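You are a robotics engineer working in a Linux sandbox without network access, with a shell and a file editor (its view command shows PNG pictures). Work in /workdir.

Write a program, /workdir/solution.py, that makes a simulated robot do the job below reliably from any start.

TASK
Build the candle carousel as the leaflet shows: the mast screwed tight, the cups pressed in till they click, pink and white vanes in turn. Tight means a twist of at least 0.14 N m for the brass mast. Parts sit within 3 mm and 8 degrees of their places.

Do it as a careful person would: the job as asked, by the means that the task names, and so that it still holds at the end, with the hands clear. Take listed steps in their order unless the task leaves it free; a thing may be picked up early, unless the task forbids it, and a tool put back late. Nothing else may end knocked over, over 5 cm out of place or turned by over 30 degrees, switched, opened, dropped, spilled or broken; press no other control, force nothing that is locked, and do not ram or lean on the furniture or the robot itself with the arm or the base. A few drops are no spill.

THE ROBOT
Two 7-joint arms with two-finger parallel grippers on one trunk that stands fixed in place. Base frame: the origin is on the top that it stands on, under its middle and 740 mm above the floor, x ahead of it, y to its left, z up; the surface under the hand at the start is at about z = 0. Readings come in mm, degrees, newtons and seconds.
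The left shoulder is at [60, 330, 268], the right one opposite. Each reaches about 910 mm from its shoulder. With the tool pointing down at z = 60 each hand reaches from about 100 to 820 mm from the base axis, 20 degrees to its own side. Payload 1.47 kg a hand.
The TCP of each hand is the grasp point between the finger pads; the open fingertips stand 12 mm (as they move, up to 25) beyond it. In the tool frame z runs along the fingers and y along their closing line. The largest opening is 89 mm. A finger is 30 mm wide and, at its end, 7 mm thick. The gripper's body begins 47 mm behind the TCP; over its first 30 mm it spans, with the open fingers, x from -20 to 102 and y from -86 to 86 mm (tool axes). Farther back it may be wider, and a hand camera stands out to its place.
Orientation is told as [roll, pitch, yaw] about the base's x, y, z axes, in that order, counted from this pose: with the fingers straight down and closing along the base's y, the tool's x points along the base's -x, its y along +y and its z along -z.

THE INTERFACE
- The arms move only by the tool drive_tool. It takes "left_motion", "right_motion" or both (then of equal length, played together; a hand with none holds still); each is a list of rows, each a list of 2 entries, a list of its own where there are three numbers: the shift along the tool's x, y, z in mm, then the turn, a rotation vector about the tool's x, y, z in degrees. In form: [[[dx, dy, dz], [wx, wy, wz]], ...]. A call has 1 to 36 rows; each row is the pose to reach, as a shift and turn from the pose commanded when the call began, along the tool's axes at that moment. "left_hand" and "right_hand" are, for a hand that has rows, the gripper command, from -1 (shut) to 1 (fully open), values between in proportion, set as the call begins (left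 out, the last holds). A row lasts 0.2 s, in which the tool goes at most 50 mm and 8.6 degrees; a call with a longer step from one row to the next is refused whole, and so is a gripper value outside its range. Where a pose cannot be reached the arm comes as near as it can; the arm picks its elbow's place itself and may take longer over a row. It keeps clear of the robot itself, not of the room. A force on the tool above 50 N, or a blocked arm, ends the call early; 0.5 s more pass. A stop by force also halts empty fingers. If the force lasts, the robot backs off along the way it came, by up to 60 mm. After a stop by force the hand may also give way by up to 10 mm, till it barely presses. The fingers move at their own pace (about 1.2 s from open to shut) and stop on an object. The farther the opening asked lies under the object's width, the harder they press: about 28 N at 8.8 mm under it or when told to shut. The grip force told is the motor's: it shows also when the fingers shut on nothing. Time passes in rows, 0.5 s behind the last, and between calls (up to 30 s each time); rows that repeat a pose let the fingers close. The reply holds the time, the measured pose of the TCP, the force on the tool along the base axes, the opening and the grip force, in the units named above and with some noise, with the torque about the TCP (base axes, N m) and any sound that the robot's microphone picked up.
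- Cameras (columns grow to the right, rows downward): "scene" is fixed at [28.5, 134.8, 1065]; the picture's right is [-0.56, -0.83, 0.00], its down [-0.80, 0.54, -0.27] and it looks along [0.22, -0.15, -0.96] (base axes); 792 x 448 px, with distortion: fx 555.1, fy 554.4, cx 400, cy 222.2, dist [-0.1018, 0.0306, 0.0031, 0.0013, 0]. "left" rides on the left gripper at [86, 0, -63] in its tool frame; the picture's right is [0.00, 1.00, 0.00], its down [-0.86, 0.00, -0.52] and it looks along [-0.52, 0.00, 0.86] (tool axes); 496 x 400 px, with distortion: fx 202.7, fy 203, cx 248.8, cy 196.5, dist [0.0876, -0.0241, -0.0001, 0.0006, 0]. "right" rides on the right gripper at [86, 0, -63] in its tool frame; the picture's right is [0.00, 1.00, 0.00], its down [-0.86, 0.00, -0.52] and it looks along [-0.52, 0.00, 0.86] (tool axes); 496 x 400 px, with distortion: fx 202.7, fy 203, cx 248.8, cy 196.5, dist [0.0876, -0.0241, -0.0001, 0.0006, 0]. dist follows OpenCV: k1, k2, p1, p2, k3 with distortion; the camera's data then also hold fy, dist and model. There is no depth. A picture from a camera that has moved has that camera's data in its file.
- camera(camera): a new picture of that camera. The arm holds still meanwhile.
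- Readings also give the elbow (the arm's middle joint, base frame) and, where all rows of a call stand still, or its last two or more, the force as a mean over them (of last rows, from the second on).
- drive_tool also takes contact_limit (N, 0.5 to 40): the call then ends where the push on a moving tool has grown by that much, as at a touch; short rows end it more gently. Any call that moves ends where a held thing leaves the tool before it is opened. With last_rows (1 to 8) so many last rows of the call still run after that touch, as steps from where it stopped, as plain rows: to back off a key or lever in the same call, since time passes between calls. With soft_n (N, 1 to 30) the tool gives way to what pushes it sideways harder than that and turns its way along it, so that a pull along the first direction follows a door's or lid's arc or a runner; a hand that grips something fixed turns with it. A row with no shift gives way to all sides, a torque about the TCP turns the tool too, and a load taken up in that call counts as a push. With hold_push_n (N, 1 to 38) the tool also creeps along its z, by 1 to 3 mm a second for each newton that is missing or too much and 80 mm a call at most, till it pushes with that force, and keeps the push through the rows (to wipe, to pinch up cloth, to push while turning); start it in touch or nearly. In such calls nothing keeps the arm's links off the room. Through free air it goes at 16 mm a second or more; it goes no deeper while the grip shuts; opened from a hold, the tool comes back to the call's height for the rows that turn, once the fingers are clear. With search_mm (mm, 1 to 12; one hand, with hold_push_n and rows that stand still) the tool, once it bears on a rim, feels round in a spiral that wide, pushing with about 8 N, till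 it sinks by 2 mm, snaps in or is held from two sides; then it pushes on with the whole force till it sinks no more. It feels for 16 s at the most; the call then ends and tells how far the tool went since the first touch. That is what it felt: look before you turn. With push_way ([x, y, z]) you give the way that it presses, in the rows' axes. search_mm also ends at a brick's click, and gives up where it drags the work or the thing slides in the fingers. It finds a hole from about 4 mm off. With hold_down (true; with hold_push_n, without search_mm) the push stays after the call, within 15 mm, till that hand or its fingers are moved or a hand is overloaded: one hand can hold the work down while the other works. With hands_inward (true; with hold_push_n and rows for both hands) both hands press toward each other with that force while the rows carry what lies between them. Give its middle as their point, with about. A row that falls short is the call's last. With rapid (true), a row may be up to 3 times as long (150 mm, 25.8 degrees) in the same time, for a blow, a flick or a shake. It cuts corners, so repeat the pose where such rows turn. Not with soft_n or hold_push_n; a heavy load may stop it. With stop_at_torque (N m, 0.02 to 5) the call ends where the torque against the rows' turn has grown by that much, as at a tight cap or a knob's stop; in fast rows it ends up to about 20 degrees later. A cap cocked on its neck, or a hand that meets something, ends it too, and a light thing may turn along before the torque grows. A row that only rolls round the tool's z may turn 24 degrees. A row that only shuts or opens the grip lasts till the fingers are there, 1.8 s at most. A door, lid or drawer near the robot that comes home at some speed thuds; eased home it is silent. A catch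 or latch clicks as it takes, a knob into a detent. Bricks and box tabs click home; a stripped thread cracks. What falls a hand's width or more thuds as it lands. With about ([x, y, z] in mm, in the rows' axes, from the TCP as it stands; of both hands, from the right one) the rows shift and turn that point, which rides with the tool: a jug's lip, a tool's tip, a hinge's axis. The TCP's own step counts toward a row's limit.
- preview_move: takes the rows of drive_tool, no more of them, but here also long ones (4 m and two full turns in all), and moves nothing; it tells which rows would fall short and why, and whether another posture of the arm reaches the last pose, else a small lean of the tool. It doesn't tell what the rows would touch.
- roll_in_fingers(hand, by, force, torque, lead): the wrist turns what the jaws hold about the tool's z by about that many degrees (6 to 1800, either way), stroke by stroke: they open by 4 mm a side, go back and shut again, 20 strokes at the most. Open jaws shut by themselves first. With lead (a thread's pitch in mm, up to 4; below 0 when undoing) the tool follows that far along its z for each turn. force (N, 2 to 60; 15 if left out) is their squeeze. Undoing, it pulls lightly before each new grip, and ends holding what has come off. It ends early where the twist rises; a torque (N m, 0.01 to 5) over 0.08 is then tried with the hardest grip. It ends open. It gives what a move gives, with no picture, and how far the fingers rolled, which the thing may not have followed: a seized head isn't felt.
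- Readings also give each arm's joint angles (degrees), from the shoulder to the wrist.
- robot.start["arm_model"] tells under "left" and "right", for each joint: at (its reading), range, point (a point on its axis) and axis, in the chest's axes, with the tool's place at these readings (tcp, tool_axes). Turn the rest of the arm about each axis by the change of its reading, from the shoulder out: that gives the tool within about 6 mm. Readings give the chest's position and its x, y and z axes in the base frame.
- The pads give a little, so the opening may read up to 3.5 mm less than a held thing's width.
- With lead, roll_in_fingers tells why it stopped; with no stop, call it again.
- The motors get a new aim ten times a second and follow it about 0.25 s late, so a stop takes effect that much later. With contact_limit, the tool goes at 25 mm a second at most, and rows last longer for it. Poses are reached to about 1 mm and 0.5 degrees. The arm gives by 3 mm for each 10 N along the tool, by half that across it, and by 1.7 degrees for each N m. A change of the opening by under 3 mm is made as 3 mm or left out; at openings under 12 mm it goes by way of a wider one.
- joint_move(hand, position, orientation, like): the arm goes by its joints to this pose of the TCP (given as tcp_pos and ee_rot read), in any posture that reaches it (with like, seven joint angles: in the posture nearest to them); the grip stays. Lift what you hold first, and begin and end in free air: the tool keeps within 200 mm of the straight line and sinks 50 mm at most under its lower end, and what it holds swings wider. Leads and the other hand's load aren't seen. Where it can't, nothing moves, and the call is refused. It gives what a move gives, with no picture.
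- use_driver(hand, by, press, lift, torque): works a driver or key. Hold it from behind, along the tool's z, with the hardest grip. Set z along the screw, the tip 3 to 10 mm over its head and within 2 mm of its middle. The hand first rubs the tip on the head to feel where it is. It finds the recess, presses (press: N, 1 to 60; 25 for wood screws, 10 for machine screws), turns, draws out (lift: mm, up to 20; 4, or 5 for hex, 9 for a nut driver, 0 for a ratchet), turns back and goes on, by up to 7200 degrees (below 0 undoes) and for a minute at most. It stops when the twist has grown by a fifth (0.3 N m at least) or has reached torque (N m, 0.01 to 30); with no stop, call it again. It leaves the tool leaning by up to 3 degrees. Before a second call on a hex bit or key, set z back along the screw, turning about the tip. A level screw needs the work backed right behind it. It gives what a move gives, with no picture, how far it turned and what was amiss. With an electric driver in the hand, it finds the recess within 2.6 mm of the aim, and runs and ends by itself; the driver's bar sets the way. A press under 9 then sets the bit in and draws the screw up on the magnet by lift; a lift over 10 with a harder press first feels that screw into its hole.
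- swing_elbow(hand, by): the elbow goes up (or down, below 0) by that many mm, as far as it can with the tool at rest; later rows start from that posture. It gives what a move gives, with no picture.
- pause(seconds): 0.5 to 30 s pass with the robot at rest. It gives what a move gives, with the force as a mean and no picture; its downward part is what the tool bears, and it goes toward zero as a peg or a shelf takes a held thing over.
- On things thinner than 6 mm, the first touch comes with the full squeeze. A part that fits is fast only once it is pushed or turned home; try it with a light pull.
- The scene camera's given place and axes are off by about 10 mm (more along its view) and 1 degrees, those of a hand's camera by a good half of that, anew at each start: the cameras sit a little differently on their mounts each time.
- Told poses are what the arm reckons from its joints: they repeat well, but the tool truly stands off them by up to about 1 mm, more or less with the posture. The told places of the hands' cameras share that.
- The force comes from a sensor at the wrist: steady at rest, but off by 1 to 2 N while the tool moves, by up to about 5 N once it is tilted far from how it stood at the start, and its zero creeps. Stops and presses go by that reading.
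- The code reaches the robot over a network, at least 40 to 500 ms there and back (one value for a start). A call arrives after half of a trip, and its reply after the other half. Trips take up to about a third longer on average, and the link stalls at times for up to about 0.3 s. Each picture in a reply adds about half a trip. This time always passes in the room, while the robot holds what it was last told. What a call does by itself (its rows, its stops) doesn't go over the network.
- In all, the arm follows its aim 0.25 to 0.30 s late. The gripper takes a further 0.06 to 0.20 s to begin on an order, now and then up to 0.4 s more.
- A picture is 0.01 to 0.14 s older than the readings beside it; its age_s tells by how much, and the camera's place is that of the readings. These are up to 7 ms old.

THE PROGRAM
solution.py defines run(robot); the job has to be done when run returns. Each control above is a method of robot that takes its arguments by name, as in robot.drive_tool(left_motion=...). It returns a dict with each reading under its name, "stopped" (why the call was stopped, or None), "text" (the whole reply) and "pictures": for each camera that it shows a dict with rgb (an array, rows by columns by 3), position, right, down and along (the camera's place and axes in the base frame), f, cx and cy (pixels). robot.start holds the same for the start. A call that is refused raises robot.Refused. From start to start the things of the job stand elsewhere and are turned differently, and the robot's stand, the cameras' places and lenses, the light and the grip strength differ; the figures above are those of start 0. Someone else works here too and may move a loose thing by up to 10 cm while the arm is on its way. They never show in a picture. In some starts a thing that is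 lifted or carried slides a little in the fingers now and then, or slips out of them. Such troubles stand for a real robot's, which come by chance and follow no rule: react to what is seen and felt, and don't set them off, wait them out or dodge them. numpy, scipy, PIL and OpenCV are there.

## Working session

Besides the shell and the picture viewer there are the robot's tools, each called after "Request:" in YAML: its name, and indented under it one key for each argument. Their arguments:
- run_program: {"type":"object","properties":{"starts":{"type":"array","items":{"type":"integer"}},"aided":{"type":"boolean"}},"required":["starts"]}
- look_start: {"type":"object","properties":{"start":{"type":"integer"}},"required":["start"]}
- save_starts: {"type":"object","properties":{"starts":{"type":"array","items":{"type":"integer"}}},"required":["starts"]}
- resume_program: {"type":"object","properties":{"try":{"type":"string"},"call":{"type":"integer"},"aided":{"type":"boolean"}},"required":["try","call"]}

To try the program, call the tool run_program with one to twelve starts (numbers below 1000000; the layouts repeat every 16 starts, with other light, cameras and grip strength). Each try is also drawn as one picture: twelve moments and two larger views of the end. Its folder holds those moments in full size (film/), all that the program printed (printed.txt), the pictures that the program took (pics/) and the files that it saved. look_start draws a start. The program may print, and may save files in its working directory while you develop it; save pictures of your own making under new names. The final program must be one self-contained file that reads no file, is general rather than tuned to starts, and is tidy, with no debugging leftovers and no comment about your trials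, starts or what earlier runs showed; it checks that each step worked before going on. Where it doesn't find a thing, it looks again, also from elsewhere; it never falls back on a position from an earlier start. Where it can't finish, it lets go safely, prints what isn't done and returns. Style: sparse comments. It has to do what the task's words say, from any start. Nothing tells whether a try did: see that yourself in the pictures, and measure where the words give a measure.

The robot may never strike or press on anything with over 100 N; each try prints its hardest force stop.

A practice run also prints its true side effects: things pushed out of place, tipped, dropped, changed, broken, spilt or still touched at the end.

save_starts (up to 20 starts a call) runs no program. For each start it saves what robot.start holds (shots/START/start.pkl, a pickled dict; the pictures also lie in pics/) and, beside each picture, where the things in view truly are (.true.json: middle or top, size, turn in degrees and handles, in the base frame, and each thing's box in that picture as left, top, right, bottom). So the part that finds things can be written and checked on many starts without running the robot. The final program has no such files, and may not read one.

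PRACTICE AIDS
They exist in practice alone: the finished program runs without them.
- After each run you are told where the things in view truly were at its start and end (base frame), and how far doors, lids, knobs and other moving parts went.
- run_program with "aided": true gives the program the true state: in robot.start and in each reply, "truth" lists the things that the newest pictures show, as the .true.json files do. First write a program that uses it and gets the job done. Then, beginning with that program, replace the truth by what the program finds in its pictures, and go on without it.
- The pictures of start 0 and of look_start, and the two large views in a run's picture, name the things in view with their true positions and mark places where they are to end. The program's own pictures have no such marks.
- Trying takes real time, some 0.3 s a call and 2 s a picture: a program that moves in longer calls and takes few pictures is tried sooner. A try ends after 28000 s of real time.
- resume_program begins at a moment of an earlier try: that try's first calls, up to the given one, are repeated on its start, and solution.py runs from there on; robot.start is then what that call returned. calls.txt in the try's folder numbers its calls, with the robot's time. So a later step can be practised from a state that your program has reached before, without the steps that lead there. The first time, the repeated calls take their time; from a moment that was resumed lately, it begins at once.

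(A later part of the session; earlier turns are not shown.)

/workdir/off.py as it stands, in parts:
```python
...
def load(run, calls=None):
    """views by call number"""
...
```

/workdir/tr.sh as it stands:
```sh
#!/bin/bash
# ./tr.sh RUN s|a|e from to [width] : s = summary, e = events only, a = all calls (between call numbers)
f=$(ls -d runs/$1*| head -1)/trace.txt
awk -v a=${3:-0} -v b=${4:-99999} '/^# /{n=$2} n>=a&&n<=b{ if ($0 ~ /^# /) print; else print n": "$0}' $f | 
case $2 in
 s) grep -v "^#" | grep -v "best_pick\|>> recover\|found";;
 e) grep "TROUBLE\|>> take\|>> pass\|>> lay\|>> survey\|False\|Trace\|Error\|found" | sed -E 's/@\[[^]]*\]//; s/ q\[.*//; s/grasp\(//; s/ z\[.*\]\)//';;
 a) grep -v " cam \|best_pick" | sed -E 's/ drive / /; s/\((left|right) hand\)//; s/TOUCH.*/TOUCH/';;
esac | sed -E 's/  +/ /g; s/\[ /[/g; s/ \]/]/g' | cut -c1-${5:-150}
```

```bash
cd /workdir && python - <<'E'
import pickle
L=pickle.load(open('/workdir/runs/024_start0/log.pkl','rb'))['log']
for i in (344,544):
    n,k,r=L[i-1]; print(n,{a:b for a,b in r.items() if not a.startswith(('chest','truth')) and 'force' not in a and 'torque' not in a})
E
./tr.sh 024 s 78 100 | grep track; grep -rn "preview" runs/00[3-9]*/printed.txt runs/01*/printed.txt 2>/dev/null | head -3 | cut -c1-600; grep -n "preview" exp*.py dev.py | head -3
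```

```text
drive_tool {'stopped': None, 'time_s': 868.9, 'left_tcp_pos': [169.9, 639.9, 399.7], 'left_ee_rot': [0.1, 0.2, 170.2], 'left_finger_gap': 28.8, 'left_joint angles': [-67.0, -26.9, -2.5, 114.2, -1.0, 92.7, -79.1], 'left_elbow': [24.0, 252.0, 552.9], 'right_tcp_pos': [152.2, 153.7, 145.5], 'right_ee_rot': [0.0, -0.2, -101.4], 'right_finger_gap': 19.3, 'right_joint angles': [65.2, 10.2, 14.5, 119.0, -3.3, 51.3, 3.0], 'right_elbow': [90.9, -232.1, 547.0], 'right hand out of reach, approached as far as the arm can': 'row 2 (row 2: the arm would meet the other arm; short by 10.0 mm and 0.0 degrees)', "right joints allow a turn about the tool's z of": [170.0, 0.0], 'pictures': {}}
drive_tool {'stopped': None, 'time_s': 1299.1, 'left_tcp_pos': [169.6, 640.0, 399.8], 'left_ee_rot': [0.1, 0.0, 170.1], 'left_finger_gap': 88.8, 'left_joint angles': [-25.3, -33.0, -30.0, 113.4, -15.9, 95.9, -62.7], 'left_elbow': [-60.9, 302.0, 539.2], 'right_tcp_pos': [309.5, 133.4, 62.2], 'right_ee_rot': [0.1, -0.1, -48.3], 'right_finger_gap': 28.8, 'right_joint angles': [44.6, 24.9, 18.1, 114.8, -11.5, 41.9, -62.1], 'right_elbow': [169.2, -200.0, 513.1], "right joints allow a turn about the tool's z of": [280.0, -140.0], 'pictures': {}}
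86: track base@[320.1 78. 17.5] t0 y12 q0.86 True TRUE [0.9 -0. -0.5] t0 y-123
89: track base@[319.4 78.8 17.5] t0 y12 q0.78 True TRUE [1.6 -0.8 -0.5] t0 y-123
```

```bash
cd /workdir && for r in 021 024; do grep -h -A4 "hold_pu=26" runs/${r}_start0/trace.txt | grep "^#" | sed -E 's/  +/ /g; s/\[ /[/g; s/ drive//' | cut -c1-110; done | head -25
```

```text
# 239 L 6 hold_pu=26 t560 [336. 15. 53.2] [0 -27 119] F [-4.8 5.4 27. ] g 18.5 heard: snap
# 240 L 4 t562 [336. 15.3 53.3] [0 -26 119] F [-1.9 1.5 11.4] g 18.5
# 241 L 2 left_ha=-0.36 t564 [335.8 15.7 53.5] [0 -26 119] F [-1. 0.1 -0.7] g 28.8
# 242 L 5 t566 [338.8 9.8 66.6] [0 -27 119] F [-1.1 0.2 -0.5] g 28.8
# 243 L 3 t567 [345.9 -2.3 93.7] [0 -27 119] F [-0.9 0.1 -0.7] g 28.8
# 274 L 6 hold_pu=26 t632 [259.9 59.6 54.1] [0 -26 45] F [-5.7 10.1 28.3] g 19.3 heard: snap
# 275 L 4 t634 [260.3 59.8 54.2] [0 -25 45] F [-1.8 3.1 7.3] g 19.3
# 276 L 2 left_ha=-0.36 t636 [260.3 59.8 54.2] [0 -25 45] F [-0.9 0.3 -0.6] g 28.0
# 277 L 6 t638 [254. 54.4 70.7] [0 -25 45] F [-1. 0.1 -0.6] g 28.0
# 278 L 4 t639 [244.8 45.1 97.9] [0 -25 45] F [-0.8 0.4 -0.6] g 28.0
# 385 L 6 hold_pu=26 t844 [375.7 92.5 50. ] [0 1 45] F [-8.3 5.8 27.4] g 19.3 heard: snap
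# 386 L 4 t845 [375.2 92.3 50.2] [0 1 45] F [-4. 1.6 11.4] g 19.3
# 387 L 2 left_ha=-0.36 t848 [374.9 92.2 50.3] [0 1 45] F [-0.5 -0.2 -0.3] g 28.0
# 388 L 6 t850 [374. 93. 66.3] [0 1 45] F [-0.4 -0.2 -0.2] g 28.0
# 389 L 4 t851 [374.4 93.9 96.3] [0 1 45] F [-0.2 -0.4 -0.4] g 28.0
# 308 L 6 hold_pu=26 t787 [378.4 93.2 53.9] [0 25 86] F [-7.3 4. 25.6] g 18.8 heard: snap
# 309 L 4 t788 [378. 93.1 54. ] [0 25 86] F [-3.9 2.3 12.6] g 18.8
# 310 L 2 left_ha=-0.36 t791 [377.5 92.9 54. ] [0 25 86] F [-0.5 -0.4 -0.2] g 28.8
# 311 L 6 t793 [378.2 101.1 67.1] [0 25 86] F [-0.5 -0.4 -0.4] g 28.8
# 312 L 3 t794 [378.5 113.7 93.7] [0 25 86] F [-0.4 -0.3 -0.4] g 28.8
# 420 R 6 hold_pu=26 t1023 [332.7 22. 50.3] [0 0 -94] F [-7.1 -9.2 26.7] g 19.3 heard: snap
# 421 R 4 t1025 [332.7 22. 50.3] [0 0 -94] F [-2.9 -3.5 13.4] g 19.3
# 422 R 2 right_h=-0.36 t1027 [332.7 22. 50.3] [0 0 -94] F [-0.3 -0.1 0.8] g 28.0
# 423 R 5 t1028 [332.2 21.4 64.4] [0 0 -94] F [-0.2 0. 0.8] g 28.0
# 424 R 3 t1030 [331.9 21. 93.7] [0 0 -94] F [-0.3 0.2 0.5] g 28.0
```

View /workdir/runs/024_start0/film.png

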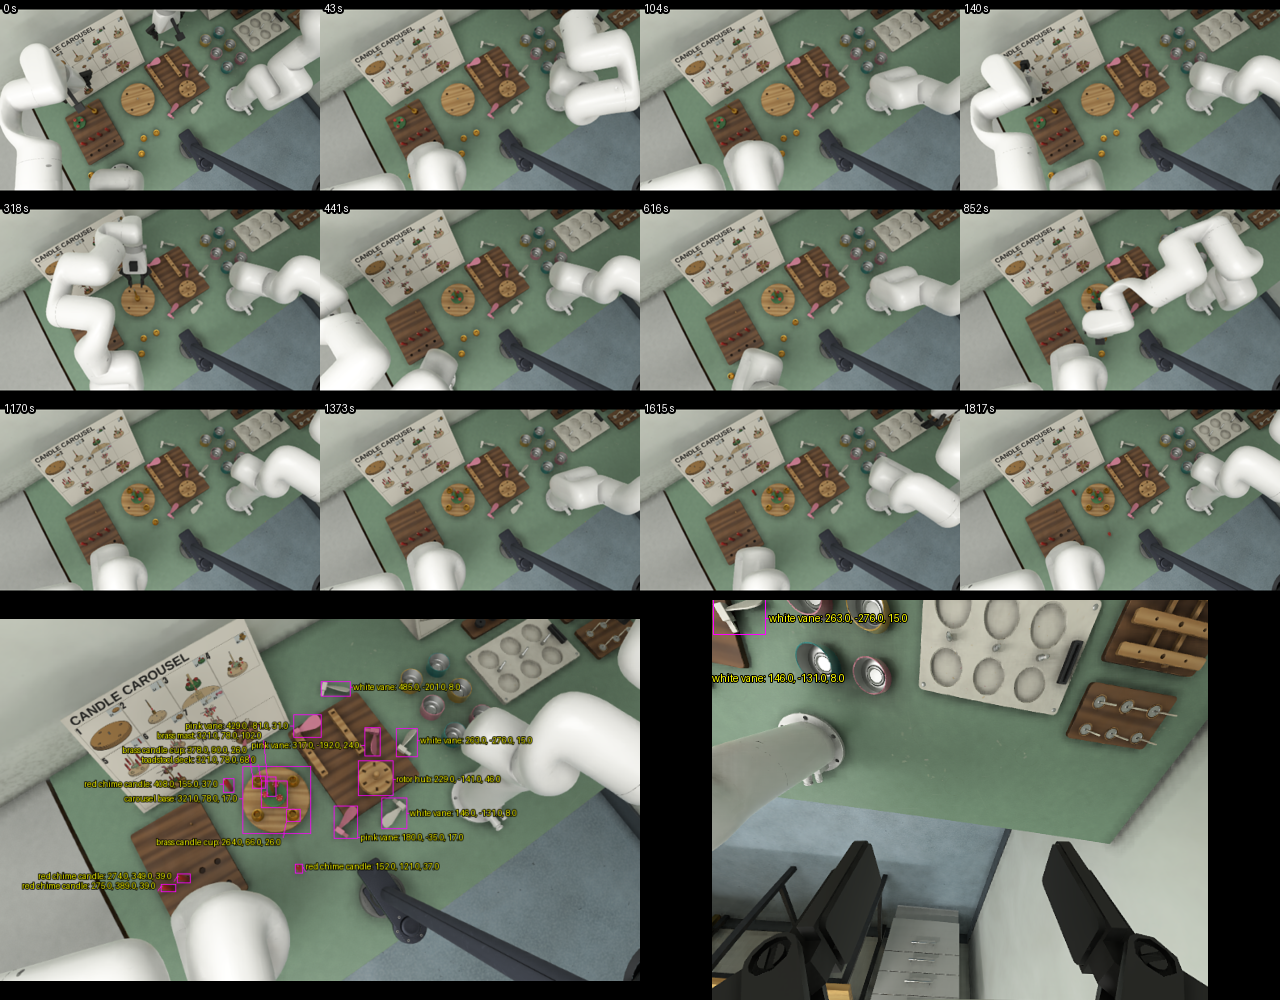

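```bash
cd /workdir && wc -l src/*.py && cat src/00_geom.py src/10_kin.py src/20_shapes.py
```

```text
  128 src/00_geom.py
   94 src/10_kin.py
  178 src/20_shapes.py
  285 src/30_vision.py
  181 src/35_find.py
   81 src/40_room.py
  309 src/50_arm.py
  175 src/60_plan.py
  488 src/70_build.py
 1919 total
"""Builds the candle carousel with two arms, guided by the hand cameras."""
import collections
import contextlib
import copy
import functools
import itertools
import math

import cv2
import numpy as np
from scipy import ndimage
from scipy.spatial import ConvexHull
from scipy.spatial.transform import Rotation

HANDS = ("left", "right")
DOWN = np.diag([-1.0, 1.0, -1.0])
EX, EY, EZ = np.eye(3)


# ---------------------------------------------------------------- geometry

def unit(v):
    v = np.asarray(v, float)
    return v / (np.linalg.norm(v, axis=-1, keepdims=True) + 1e-12)


def norm(v):
    return float(np.linalg.norm(v))


def rot(axis, degrees):
    return cv2.Rodrigues(unit(axis) * math.radians(degrees))[0]


def rotvec(R):
    return Rotation.from_matrix(R).as_rotvec(degrees=True)


def pose(p=(0, 0, 0), R=None):
    T = np.eye(4)
    T[:3, 3] = p
    if R is not None:
        T[:3, :3] = R
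    return T


def inv(T):
    return pose(-T[:3, :3].T @ T[:3, 3], T[:3, :3].T)


def apply(T, pts):
    return np.asarray(pts, float) @ T[:3, :3].T + T[:3, 3]


def nudge(x):
    """Pose from a shift (mm) and a rotation vector (degrees)."""
    return pose(x[:3], cv2.Rodrigues(np.radians(np.asarray(x[3:6], float)))[0])


def shifted(T, d):
    return pose(T[:3, 3] + np.asarray(d, float), T[:3, :3])


def backed(T, distance):
    return shifted(T, -distance * T[:3, 2])


def raised(T, height):
    return shifted(T, EZ * max(height - T[2, 3], 0))


def levelled(T):
    return pose(T[:3, 3], rot(EZ, bearing(T[:3, 0])))


def apart(A, B):
    return norm(A[:3, 3] - B[:3, 3]), norm(rotvec(A[:3, :3].T @ B[:3, :3]))


def blend(A, B, s):
    w = np.radians(rotvec(A[:3, :3].T @ B[:3, :3]))
    return pose(A[:3, 3] + s * (B[:3, 3] - A[:3, 3]), A[:3, :3] @ cv2.Rodrigues(w * s)[0])


def line(A, B, step, turn):
    distance, angle = apart(A, B)
    count = int(max(distance / step, angle / turn)) + 1
    return [blend(A, B, k / count) for k in range(1, count + 1)]


def frame(z, y):
    z = unit(z)
    y = unit(np.asarray(y, float) - np.dot(y, z) * z)
    return np.column_stack([np.cross(y, z), y, z])


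def turn_onto(a, b):
    axis = np.cross(unit(a), unit(b))
    angle = math.degrees(math.atan2(norm(axis), np.dot(unit(a), unit(b))))
    if norm(axis) < 1e-9:
        axis = np.cross(a, EX if abs(unit(a)[0]) < 0.9 else EY)
    return rot(axis, angle)


def angle_between(a, b):
    return math.degrees(math.acos(np.clip(np.dot(unit(a), unit(b)), -1, 1)))


def heading(degrees):
    return np.array([math.cos(math.radians(degrees)), math.sin(math.radians(degrees)), 0.0])


def bearing(v):
    return math.degrees(math.atan2(v[1], v[0]))


def wrap(a, period=360.0):
    return (a + period / 2) % period - period / 2


def tool_down(yaw, pitch=0.0):
    """Tool axes; a pitch above 0 swings the camera's view toward straight down."""
    return rot(EZ, yaw) @ rot(EY, pitch) @ DOWN


def tcp_of(reading, hand):
    R = Rotation.from_euler("xyz", reading[hand + "_ee_rot"], degrees=True).as_matrix()
    return pose(reading[hand + "_tcp_pos"], R @ DOWN)


# ---------------------------------------------------------------- arm kinematics

class Chain:
    """Kinematics of one arm; every method works on a batch of postures."""

    def __init__(self, start, hand):
        model = start["arm_model"][hand]
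        chest = pose(start["chest position"], np.array(start["chest axes"]).T)
        self.zero = np.array(model["at"], float)
        self.low, self.high = np.array(model["range"], float).T
        self.points = apply(chest, model["point"])
        self.axes = unit(np.array(model["axis"]) @ chest[:3, :3].T)
        self.tool = tcp_of(start, hand)
        self.shoulder = self.points[0]
        self.skew = np.array([np.cross(np.eye(3), a) for a in self.axes])

    def forward(self, q):
        """Tool poses, and the joints' places and axes."""
        turn = np.radians(np.atleast_2d(q) - self.zero)
        n = len(turn)
        R, t = np.tile(np.eye(3), (n, 1, 1)), np.zeros((n, 3))
        places, axes = np.empty((n, 7, 3)), np.empty((n, 7, 3))
        for i, (K, p) in enumerate(zip(self.skew, self.points)):
            places[:, i], axes[:, i] = R @ p + t, R @ self.axes[i]
            a = turn[:, i, None, None]
            R = R @ (np.eye(3) + np.sin(a) * K + (1 - np.cos(a)) * (K @ K))
            t = places[:, i] - R @ p
        T = np.tile(np.eye(4), (n, 1, 1))
        T[:, :3, :3], T[:, :3, 3] = R @ self.tool[:3, :3], R @ self.tool[:3, 3] + t
        return T, places, axes

    def margin(self, q):
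        return np.minimum(q - self.low, self.high - q).min(-1)

    def refine(self, goals, q, steps=40, relax=1.0):
        """Damped least squares; the spare joint eases toward an upright elbow, off the limits."""
        q = np.array(q, float)
        upright = np.array([0, 0, 1.0, 0, 0.1, 0, 0])
        for step in range(steps + 1):
            T, places, axes = self.forward(q)
            spin = Rotation.from_matrix(goals[:, :3, :3] @ T[:, :3, :3].transpose(0, 2, 1))
            error = np.hstack([(goals[:, :3, 3] - T[:, :3, 3]) / 300, spin.as_rotvec()])
            if step == steps:
                return q, np.abs(error).max(1) < 0.003
            J = np.concatenate([np.cross(axes, T[:, None, :3, 3] - places) / 300, axes], 2)
            pinv = J @ np.linalg.inv(J.transpose(0, 2, 1) @ J + 1e-3 * np.eye(6))
            move = (pinv @ error[..., None])[..., 0]
            if step < steps - 6:
                edge = np.maximum(self.low + 35 - q, 0) - np.maximum(q - self.high + 35, 0)
                wish = relax * np.radians(1.5 * edge - 0.3 * upright * q)
                move += wish - (pinv @ (J.transpose(0, 2, 1) @ wish[..., None]))[..., 0]
            move *= np.minimum(1, 0.5 / (np.abs(move).max(1, keepdims=True) + 1e-9))
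            q = np.clip(q + np.degrees(move), self.low + 1, self.high - 1)

    def seeds(self, goal):
        wrist = goal[:3, 3] - 200 * goal[:3, 2]
        swing = np.clip(bearing(wrist - self.shoulder) * np.sign(self.axes[0][2]), -150, 150)
        plain = goal[2, 2] < -0.9 and norm(wrist - self.shoulder) > 260
        bends = [(0, 70)] if plain else [(0, 70), (80, 60), (-80, 60), (0, -30), (150, 40), (-150, 40)]
        return [[swing, -10, 0, 115, a, b, c] for a, b in bends for c in (-115, 0, 115)]

    def postures(self, goals):
        """For each goal, the postures that reach it, the easiest first."""
        if not goals:
            return []
        seeds = [self.seeds(g) for g in goals]
        owner = np.repeat(np.arange(len(goals)), [len(s) for s in seeds])
        q, ok = self.refine(np.array(goals)[owner], np.concatenate(seeds))
        cost = self.strain(q)
        found = [[] for _ in goals]
        for i in np.argsort(cost):
            if ok[i] and all(np.abs(q[i] - other).max() > 20 for other in found[owner[i]]):
                found[owner[i]].append(q[i])
        return found

    def strain(self, q):
        q = np.atleast_2d(q)
        near = np.maximum(30 - np.minimum(q - self.low, self.high - q), 0) * [1, 1, 1, 0.4, 1, 1, 1]
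        straight = np.maximum(50 - q[:, 3], 0) + 0.5 * np.maximum(15 - np.abs(q[:, 5]), 0)
        flipped = np.maximum(np.abs(q[:, 4]) - 105, 0)
        return (near ** 2).sum(1) / 100 + straight ** 2 / 100 + flipped / 8 + (q[:, 2] / 45) ** 2 + (q[:, 4] / 100) ** 2

    def follow(self, q, path):
        """Postures along a list of poses, or None where the arm cannot stay on it."""
        out = []
        for T in path:
            nxt, ok = self.refine(T[None], [q], steps=8, relax=0.1)
            if not ok[0] or np.abs(nxt[0] - q).max() > 35:
                return None
            q = nxt[0]
            out.append(q)
        return np.array(out)


# ---------------------------------------------------------------- shapes

class Piece:
    """A convex solid of one colour."""

    def __init__(self, vertices, colour=None):
        self.vertices, self.colour = np.asarray(vertices, float), colour
        self.hull = ConvexHull(self.vertices)
        self.planes = np.unique(self.hull.equations.round(4), axis=0)
        self.low, self.high = self.vertices.min(0), self.vertices.max(0)

    def distance(self, pts):
        return (pts @ self.planes[:, :3].T + self.planes[:, 3]).max(1)

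    def surface(self, spacing):
        pts = []
        for a, b, c in self.vertices[self.hull.simplices]:
            n = int(max(norm(a - b), norm(b - c), norm(c - a)) / spacing * 1.5) + 1
            u, v = np.nonzero(np.add.outer(np.arange(n + 1), np.arange(n + 1)) <= n)
            pts.append(a + np.outer(u / n, b - a) + np.outer(v / n, c - a))
        pts = np.concatenate([self.vertices] + pts)
        return pts[np.unique(np.floor(pts / spacing), axis=0, return_index=True)[1]]


class Shape:
    """Convex pieces, and flat dark marks (holes, slots) on faces that look along +z."""

    def __init__(self, pieces, marks=(), period=360, spacing=4.0):
        self.pieces, self.marks, self.period, self.spacing = pieces, marks, period, spacing
        corners = np.concatenate([p.vertices for p in pieces])
        self.low, self.high = corners.min(0), corners.max(0)
        self.centre = (self.low + self.high) / 2
        self.radius = np.linalg.norm(corners - self.centre, axis=1).max()
        self.flat = min(self.high[:2] - self.low[:2]) > 150
        self.colours = sorted({p.colour for p in pieces if p.colour})

    def points(self):
        return np.concatenate([p.surface(self.spacing) for p in self.pieces])

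    def probes(self):
        """A few evenly spread points of each colour."""
        found = {}
        for colour in self.colours:
            pts = np.concatenate([p.surface(self.radius / 14) for p in self.pieces if p.colour == colour])
            picked, gaps = [], np.linalg.norm(pts - self.centre, axis=1)
            for _ in range(48 // len(self.colours)):
                picked.append(pts[gaps.argmax()])
                gaps = np.minimum(gaps, np.linalg.norm(pts - picked[-1], axis=1))
            found[colour] = np.array(picked)
        return found

    def distance(self, pts, reach=20.0):
        out = np.full(len(pts), reach, float)
        for p in self.pieces:
            near = np.flatnonzero(((pts > p.low - reach) & (pts < p.high + reach)).all(1))
            out[near] = np.minimum(out[near], p.distance(pts[near]))
        return out


class Solid:
    """A shape at a pose."""

    def __init__(self, shape, T):
        self.shape, self.T = shape, T

    @property
    def centre(self):
        return apply(self.T, self.shape.centre)

    def distance(self, pts, reach=20.0):
        return self.shape.distance(apply(inv(self.T), pts), reach)


def box(x, y, z, colour=None):
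    return Piece(list(itertools.product(x, y, z)), colour)


def ring(r, z, at=(0, 0), sides=24):
    a = np.arange(sides) * 2 * math.pi / sides
    return np.column_stack([at[0] + r * np.cos(a), at[1] + r * np.sin(a), np.full(sides, float(z))])


def turned(profile, colour=None, at=(0, 0), sides=24):
    return Piece(np.concatenate([ring(r, z, at, sides) for r, z in profile]), colour)


@functools.lru_cache(maxsize=None)
def ball(radius):
    return Shape([turned([(radius * math.cos(a), radius * math.sin(a)) for a in (-1.3, -0.65, 0, 0.65, 1.3)], sides=10)])


def slab(length, width, height, corner, colour):
    outline = [(sx * (length / 2 - corner + corner * math.cos(a)), sy * (width / 2 - corner + corner * math.sin(a)))
               for sx in (-1, 1) for sy in (-1, 1) for a in (0, 0.52, 1.05, 1.57)]
    return Piece([(x, y, z) for x, y in outline for z in (0, height)], colour)


TRAY_TOP, BASE_TOP, HOLE_RADIUS, BOSS_TOP, MAST_TOP = 12.0, 22.0, 58.0, 30.0, 160.0
CUP_SHOULDER, CUP_FLOOR, CUP_TOP = 10.5, 14.0, 26.0
HUB_BORE, HUB_FACE, SLOT_RADIUS, PEG_LENGTH = 24.0, 42.0, 30.0, 14.0
BLADE = pose([0, 0, 14.0], rot(EX, 30))
BLADE_EDGE = [(6, 3.8), (44, 16.0), (51, 15.9), (57, 15.2), (62, 12.4), (65.7, 6.0)]


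def vane(colour):
    """Origin under the block, the peg toward -z and the blade toward +x."""
    blade = apply(BLADE, [(u, s * v, w) for u, v in BLADE_EDGE for s in (-1, 1) for w in (-1, 1)])
    return Shape([box((-6, 6), (-6, 6), (0, 22), colour), box((-4, 4), (-1.8, 1.8), (-PEG_LENGTH, 0), colour),
                  Piece(blade, colour)], spacing=3)


def pads():
    """The fully open fingers as the hand's own camera sees them."""
    faces = [(14.1, 44.4, 10.2), (15, 47.8, 12.3), (15, 52.3, 12.3)]
    corners = [(s * u, y, z) for x, y, tip in faces for u, z in ((x, -40), (x, tip - 2), (x - 2, tip)) for s in (-1, 1)]
    return Shape([Piece(np.array(corners) * [1, s, 1], "black") for s in (-1, 1)])


SLOT = np.array([(SLOT_RADIUS + x, y, HUB_FACE) for x, y in ((-4.8, -2.8), (4.8, -2.8), (4.8, 2.8), (-4.8, 2.8))])
SHAPES = {
    "base": Shape([turned([(79.5, 2), (79.5, 20.3), (78, BASE_TOP)], "wood", sides=72), turned([(3, BASE_TOP), (3, 33)], sides=8)],
                  [ring(5.35, BASE_TOP, HOLE_RADIUS * heading(a)) for a in (0, 90, 180, 270)], 90, 12),
    "mast": Shape([turned([(12, 0), (12, BOSS_TOP)], "brass"), turned([(4, BOSS_TOP), (4, 128)], "brass", sides=16),
                   turned([(3.5, 128), (3, MAST_TOP - 4), (0.5, MAST_TOP)], sides=12)], period=0),
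    "deck": Shape([turned([(28.7, 0), (28.7, 12)], "green", sides=48)]
                  + [turned([(7.2, 25), (6.1, 29), (3.2, 32.3)], "red", 19.1 * heading(a), 16) for a in (0, 120, 240)],
                  [ring(4.35, 12)], 120),
    "cup": Shape([turned([(4.7, 0), (4.7, CUP_SHOULDER)], "brass", sides=16),
                  turned([(8, CUP_SHOULDER), (14.6, 11.5), (14.6, 12.5)], "brass", sides=32),
                  turned([(9.7, 12.5), (9.7, CUP_TOP)], "gilt")], [ring(7.95, CUP_TOP)], 0, 3),
    "candle": Shape([turned([(6.5, 0), (6.5, 65), (2, 73)], "red"), turned([(1, 73), (1, 81)], sides=4)], period=0),
    "hub": Shape([turned([(39.8, 25.5), (39.8, HUB_FACE)], "wood", sides=60), turned([(8, 0), (8, 25.5)]),
                  turned([(8, HUB_FACE), (8, 61), (6.5, 65), (3, 67.5)], "wood")],
                 [SLOT @ rot(EZ, a).T for a in range(0, 360, 60)], 60, 5),
    "pink vane": vane("pink"),
    "white vane": vane("white"),
    "candle tray": Shape([slab(255.4, 183, TRAY_TOP, 8, "walnut")], period=180, spacing=20),
    "vane tray": Shape([slab(271.3, 211.4, TRAY_TOP, 8, "walnut"), turned([(14, 12), (14, 30)], "wood", (-85.5, -3.3), 12)]
                       + [box((-13.7, 122), (y - 8.5, y + 8.5), (12, 28), "wood") for y in (90.3, -16.4)], spacing=20),
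    "pads": pads(),
}


def finger_swing(gap):
    return math.asin((gap / 2 - 8.9) / 55)


def finger_tip(gap):
    """How far the fingertips stand beyond the TCP."""
    return 55 * math.cos(finger_swing(gap)) - 30


@functools.lru_cache(maxsize=None)
def fingers(gap):
    inner, tip, swing = gap / 2, finger_tip(gap), finger_swing(gap)
    bulge = [(35 + r * math.sin(swing + a), -91 + r * math.cos(swing + a)) for r, a in ((61, 0.25), (55, 0.52), (28, 0.9))]
    pieces, links = [], []
    for s in (-1, 1):
        pieces += [box((-15.3, 15.3), (s * inner, s * (inner + 7.7)), (tip - 41, tip)),
                   box((-8.5, 8.5), (s * (inner + 7.7), s * (inner + 14)), (tip - 41, tip - 8))]
        root = [(inner + 1, tip - 41), (inner + 15, tip - 39), (12, -76), (35, -85)]
        links += [Piece([(x, s * y, z) for y, z in root for x in (-15, 15)]),
                  Piece([(x, s * y, z) for y, z in root[1:] + bulge for x in (-7, 7)])]
    return Shape(pieces, spacing=3.5), Shape(links, spacing=9)


def hand_body(camera):
    """Palm, wrist and camera in the tool frame; camera is that camera's pose there."""
    sections = ((22, 50, -46), (31, 52, -80), (38, 47, -145))
    palm = [(a * x * u, b * y * v, z) for x, y, z in sections for u, v in ((1, 0.5), (0.7, 1)) for a in (-1, 1) for b in (-1, 1)]
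    eye = apply(camera, list(itertools.product((-15, 15), (-15, 15), (-32, 2))))
    strut = [p + d for p in (apply(camera, [0, 0, -18]), np.array([34.0, 0, -119])) for d in itertools.product((-6, 6), repeat=3)]
    return Shape([Piece(palm), turned([(39, -145), (39, -200)], sides=12), box((-57, -28), (-17, 17), (-116, -78)),
                  box((-11, 11), (-56, 56), (-173, -150)), Piece(eye), Piece(strut)], spacing=9)
```

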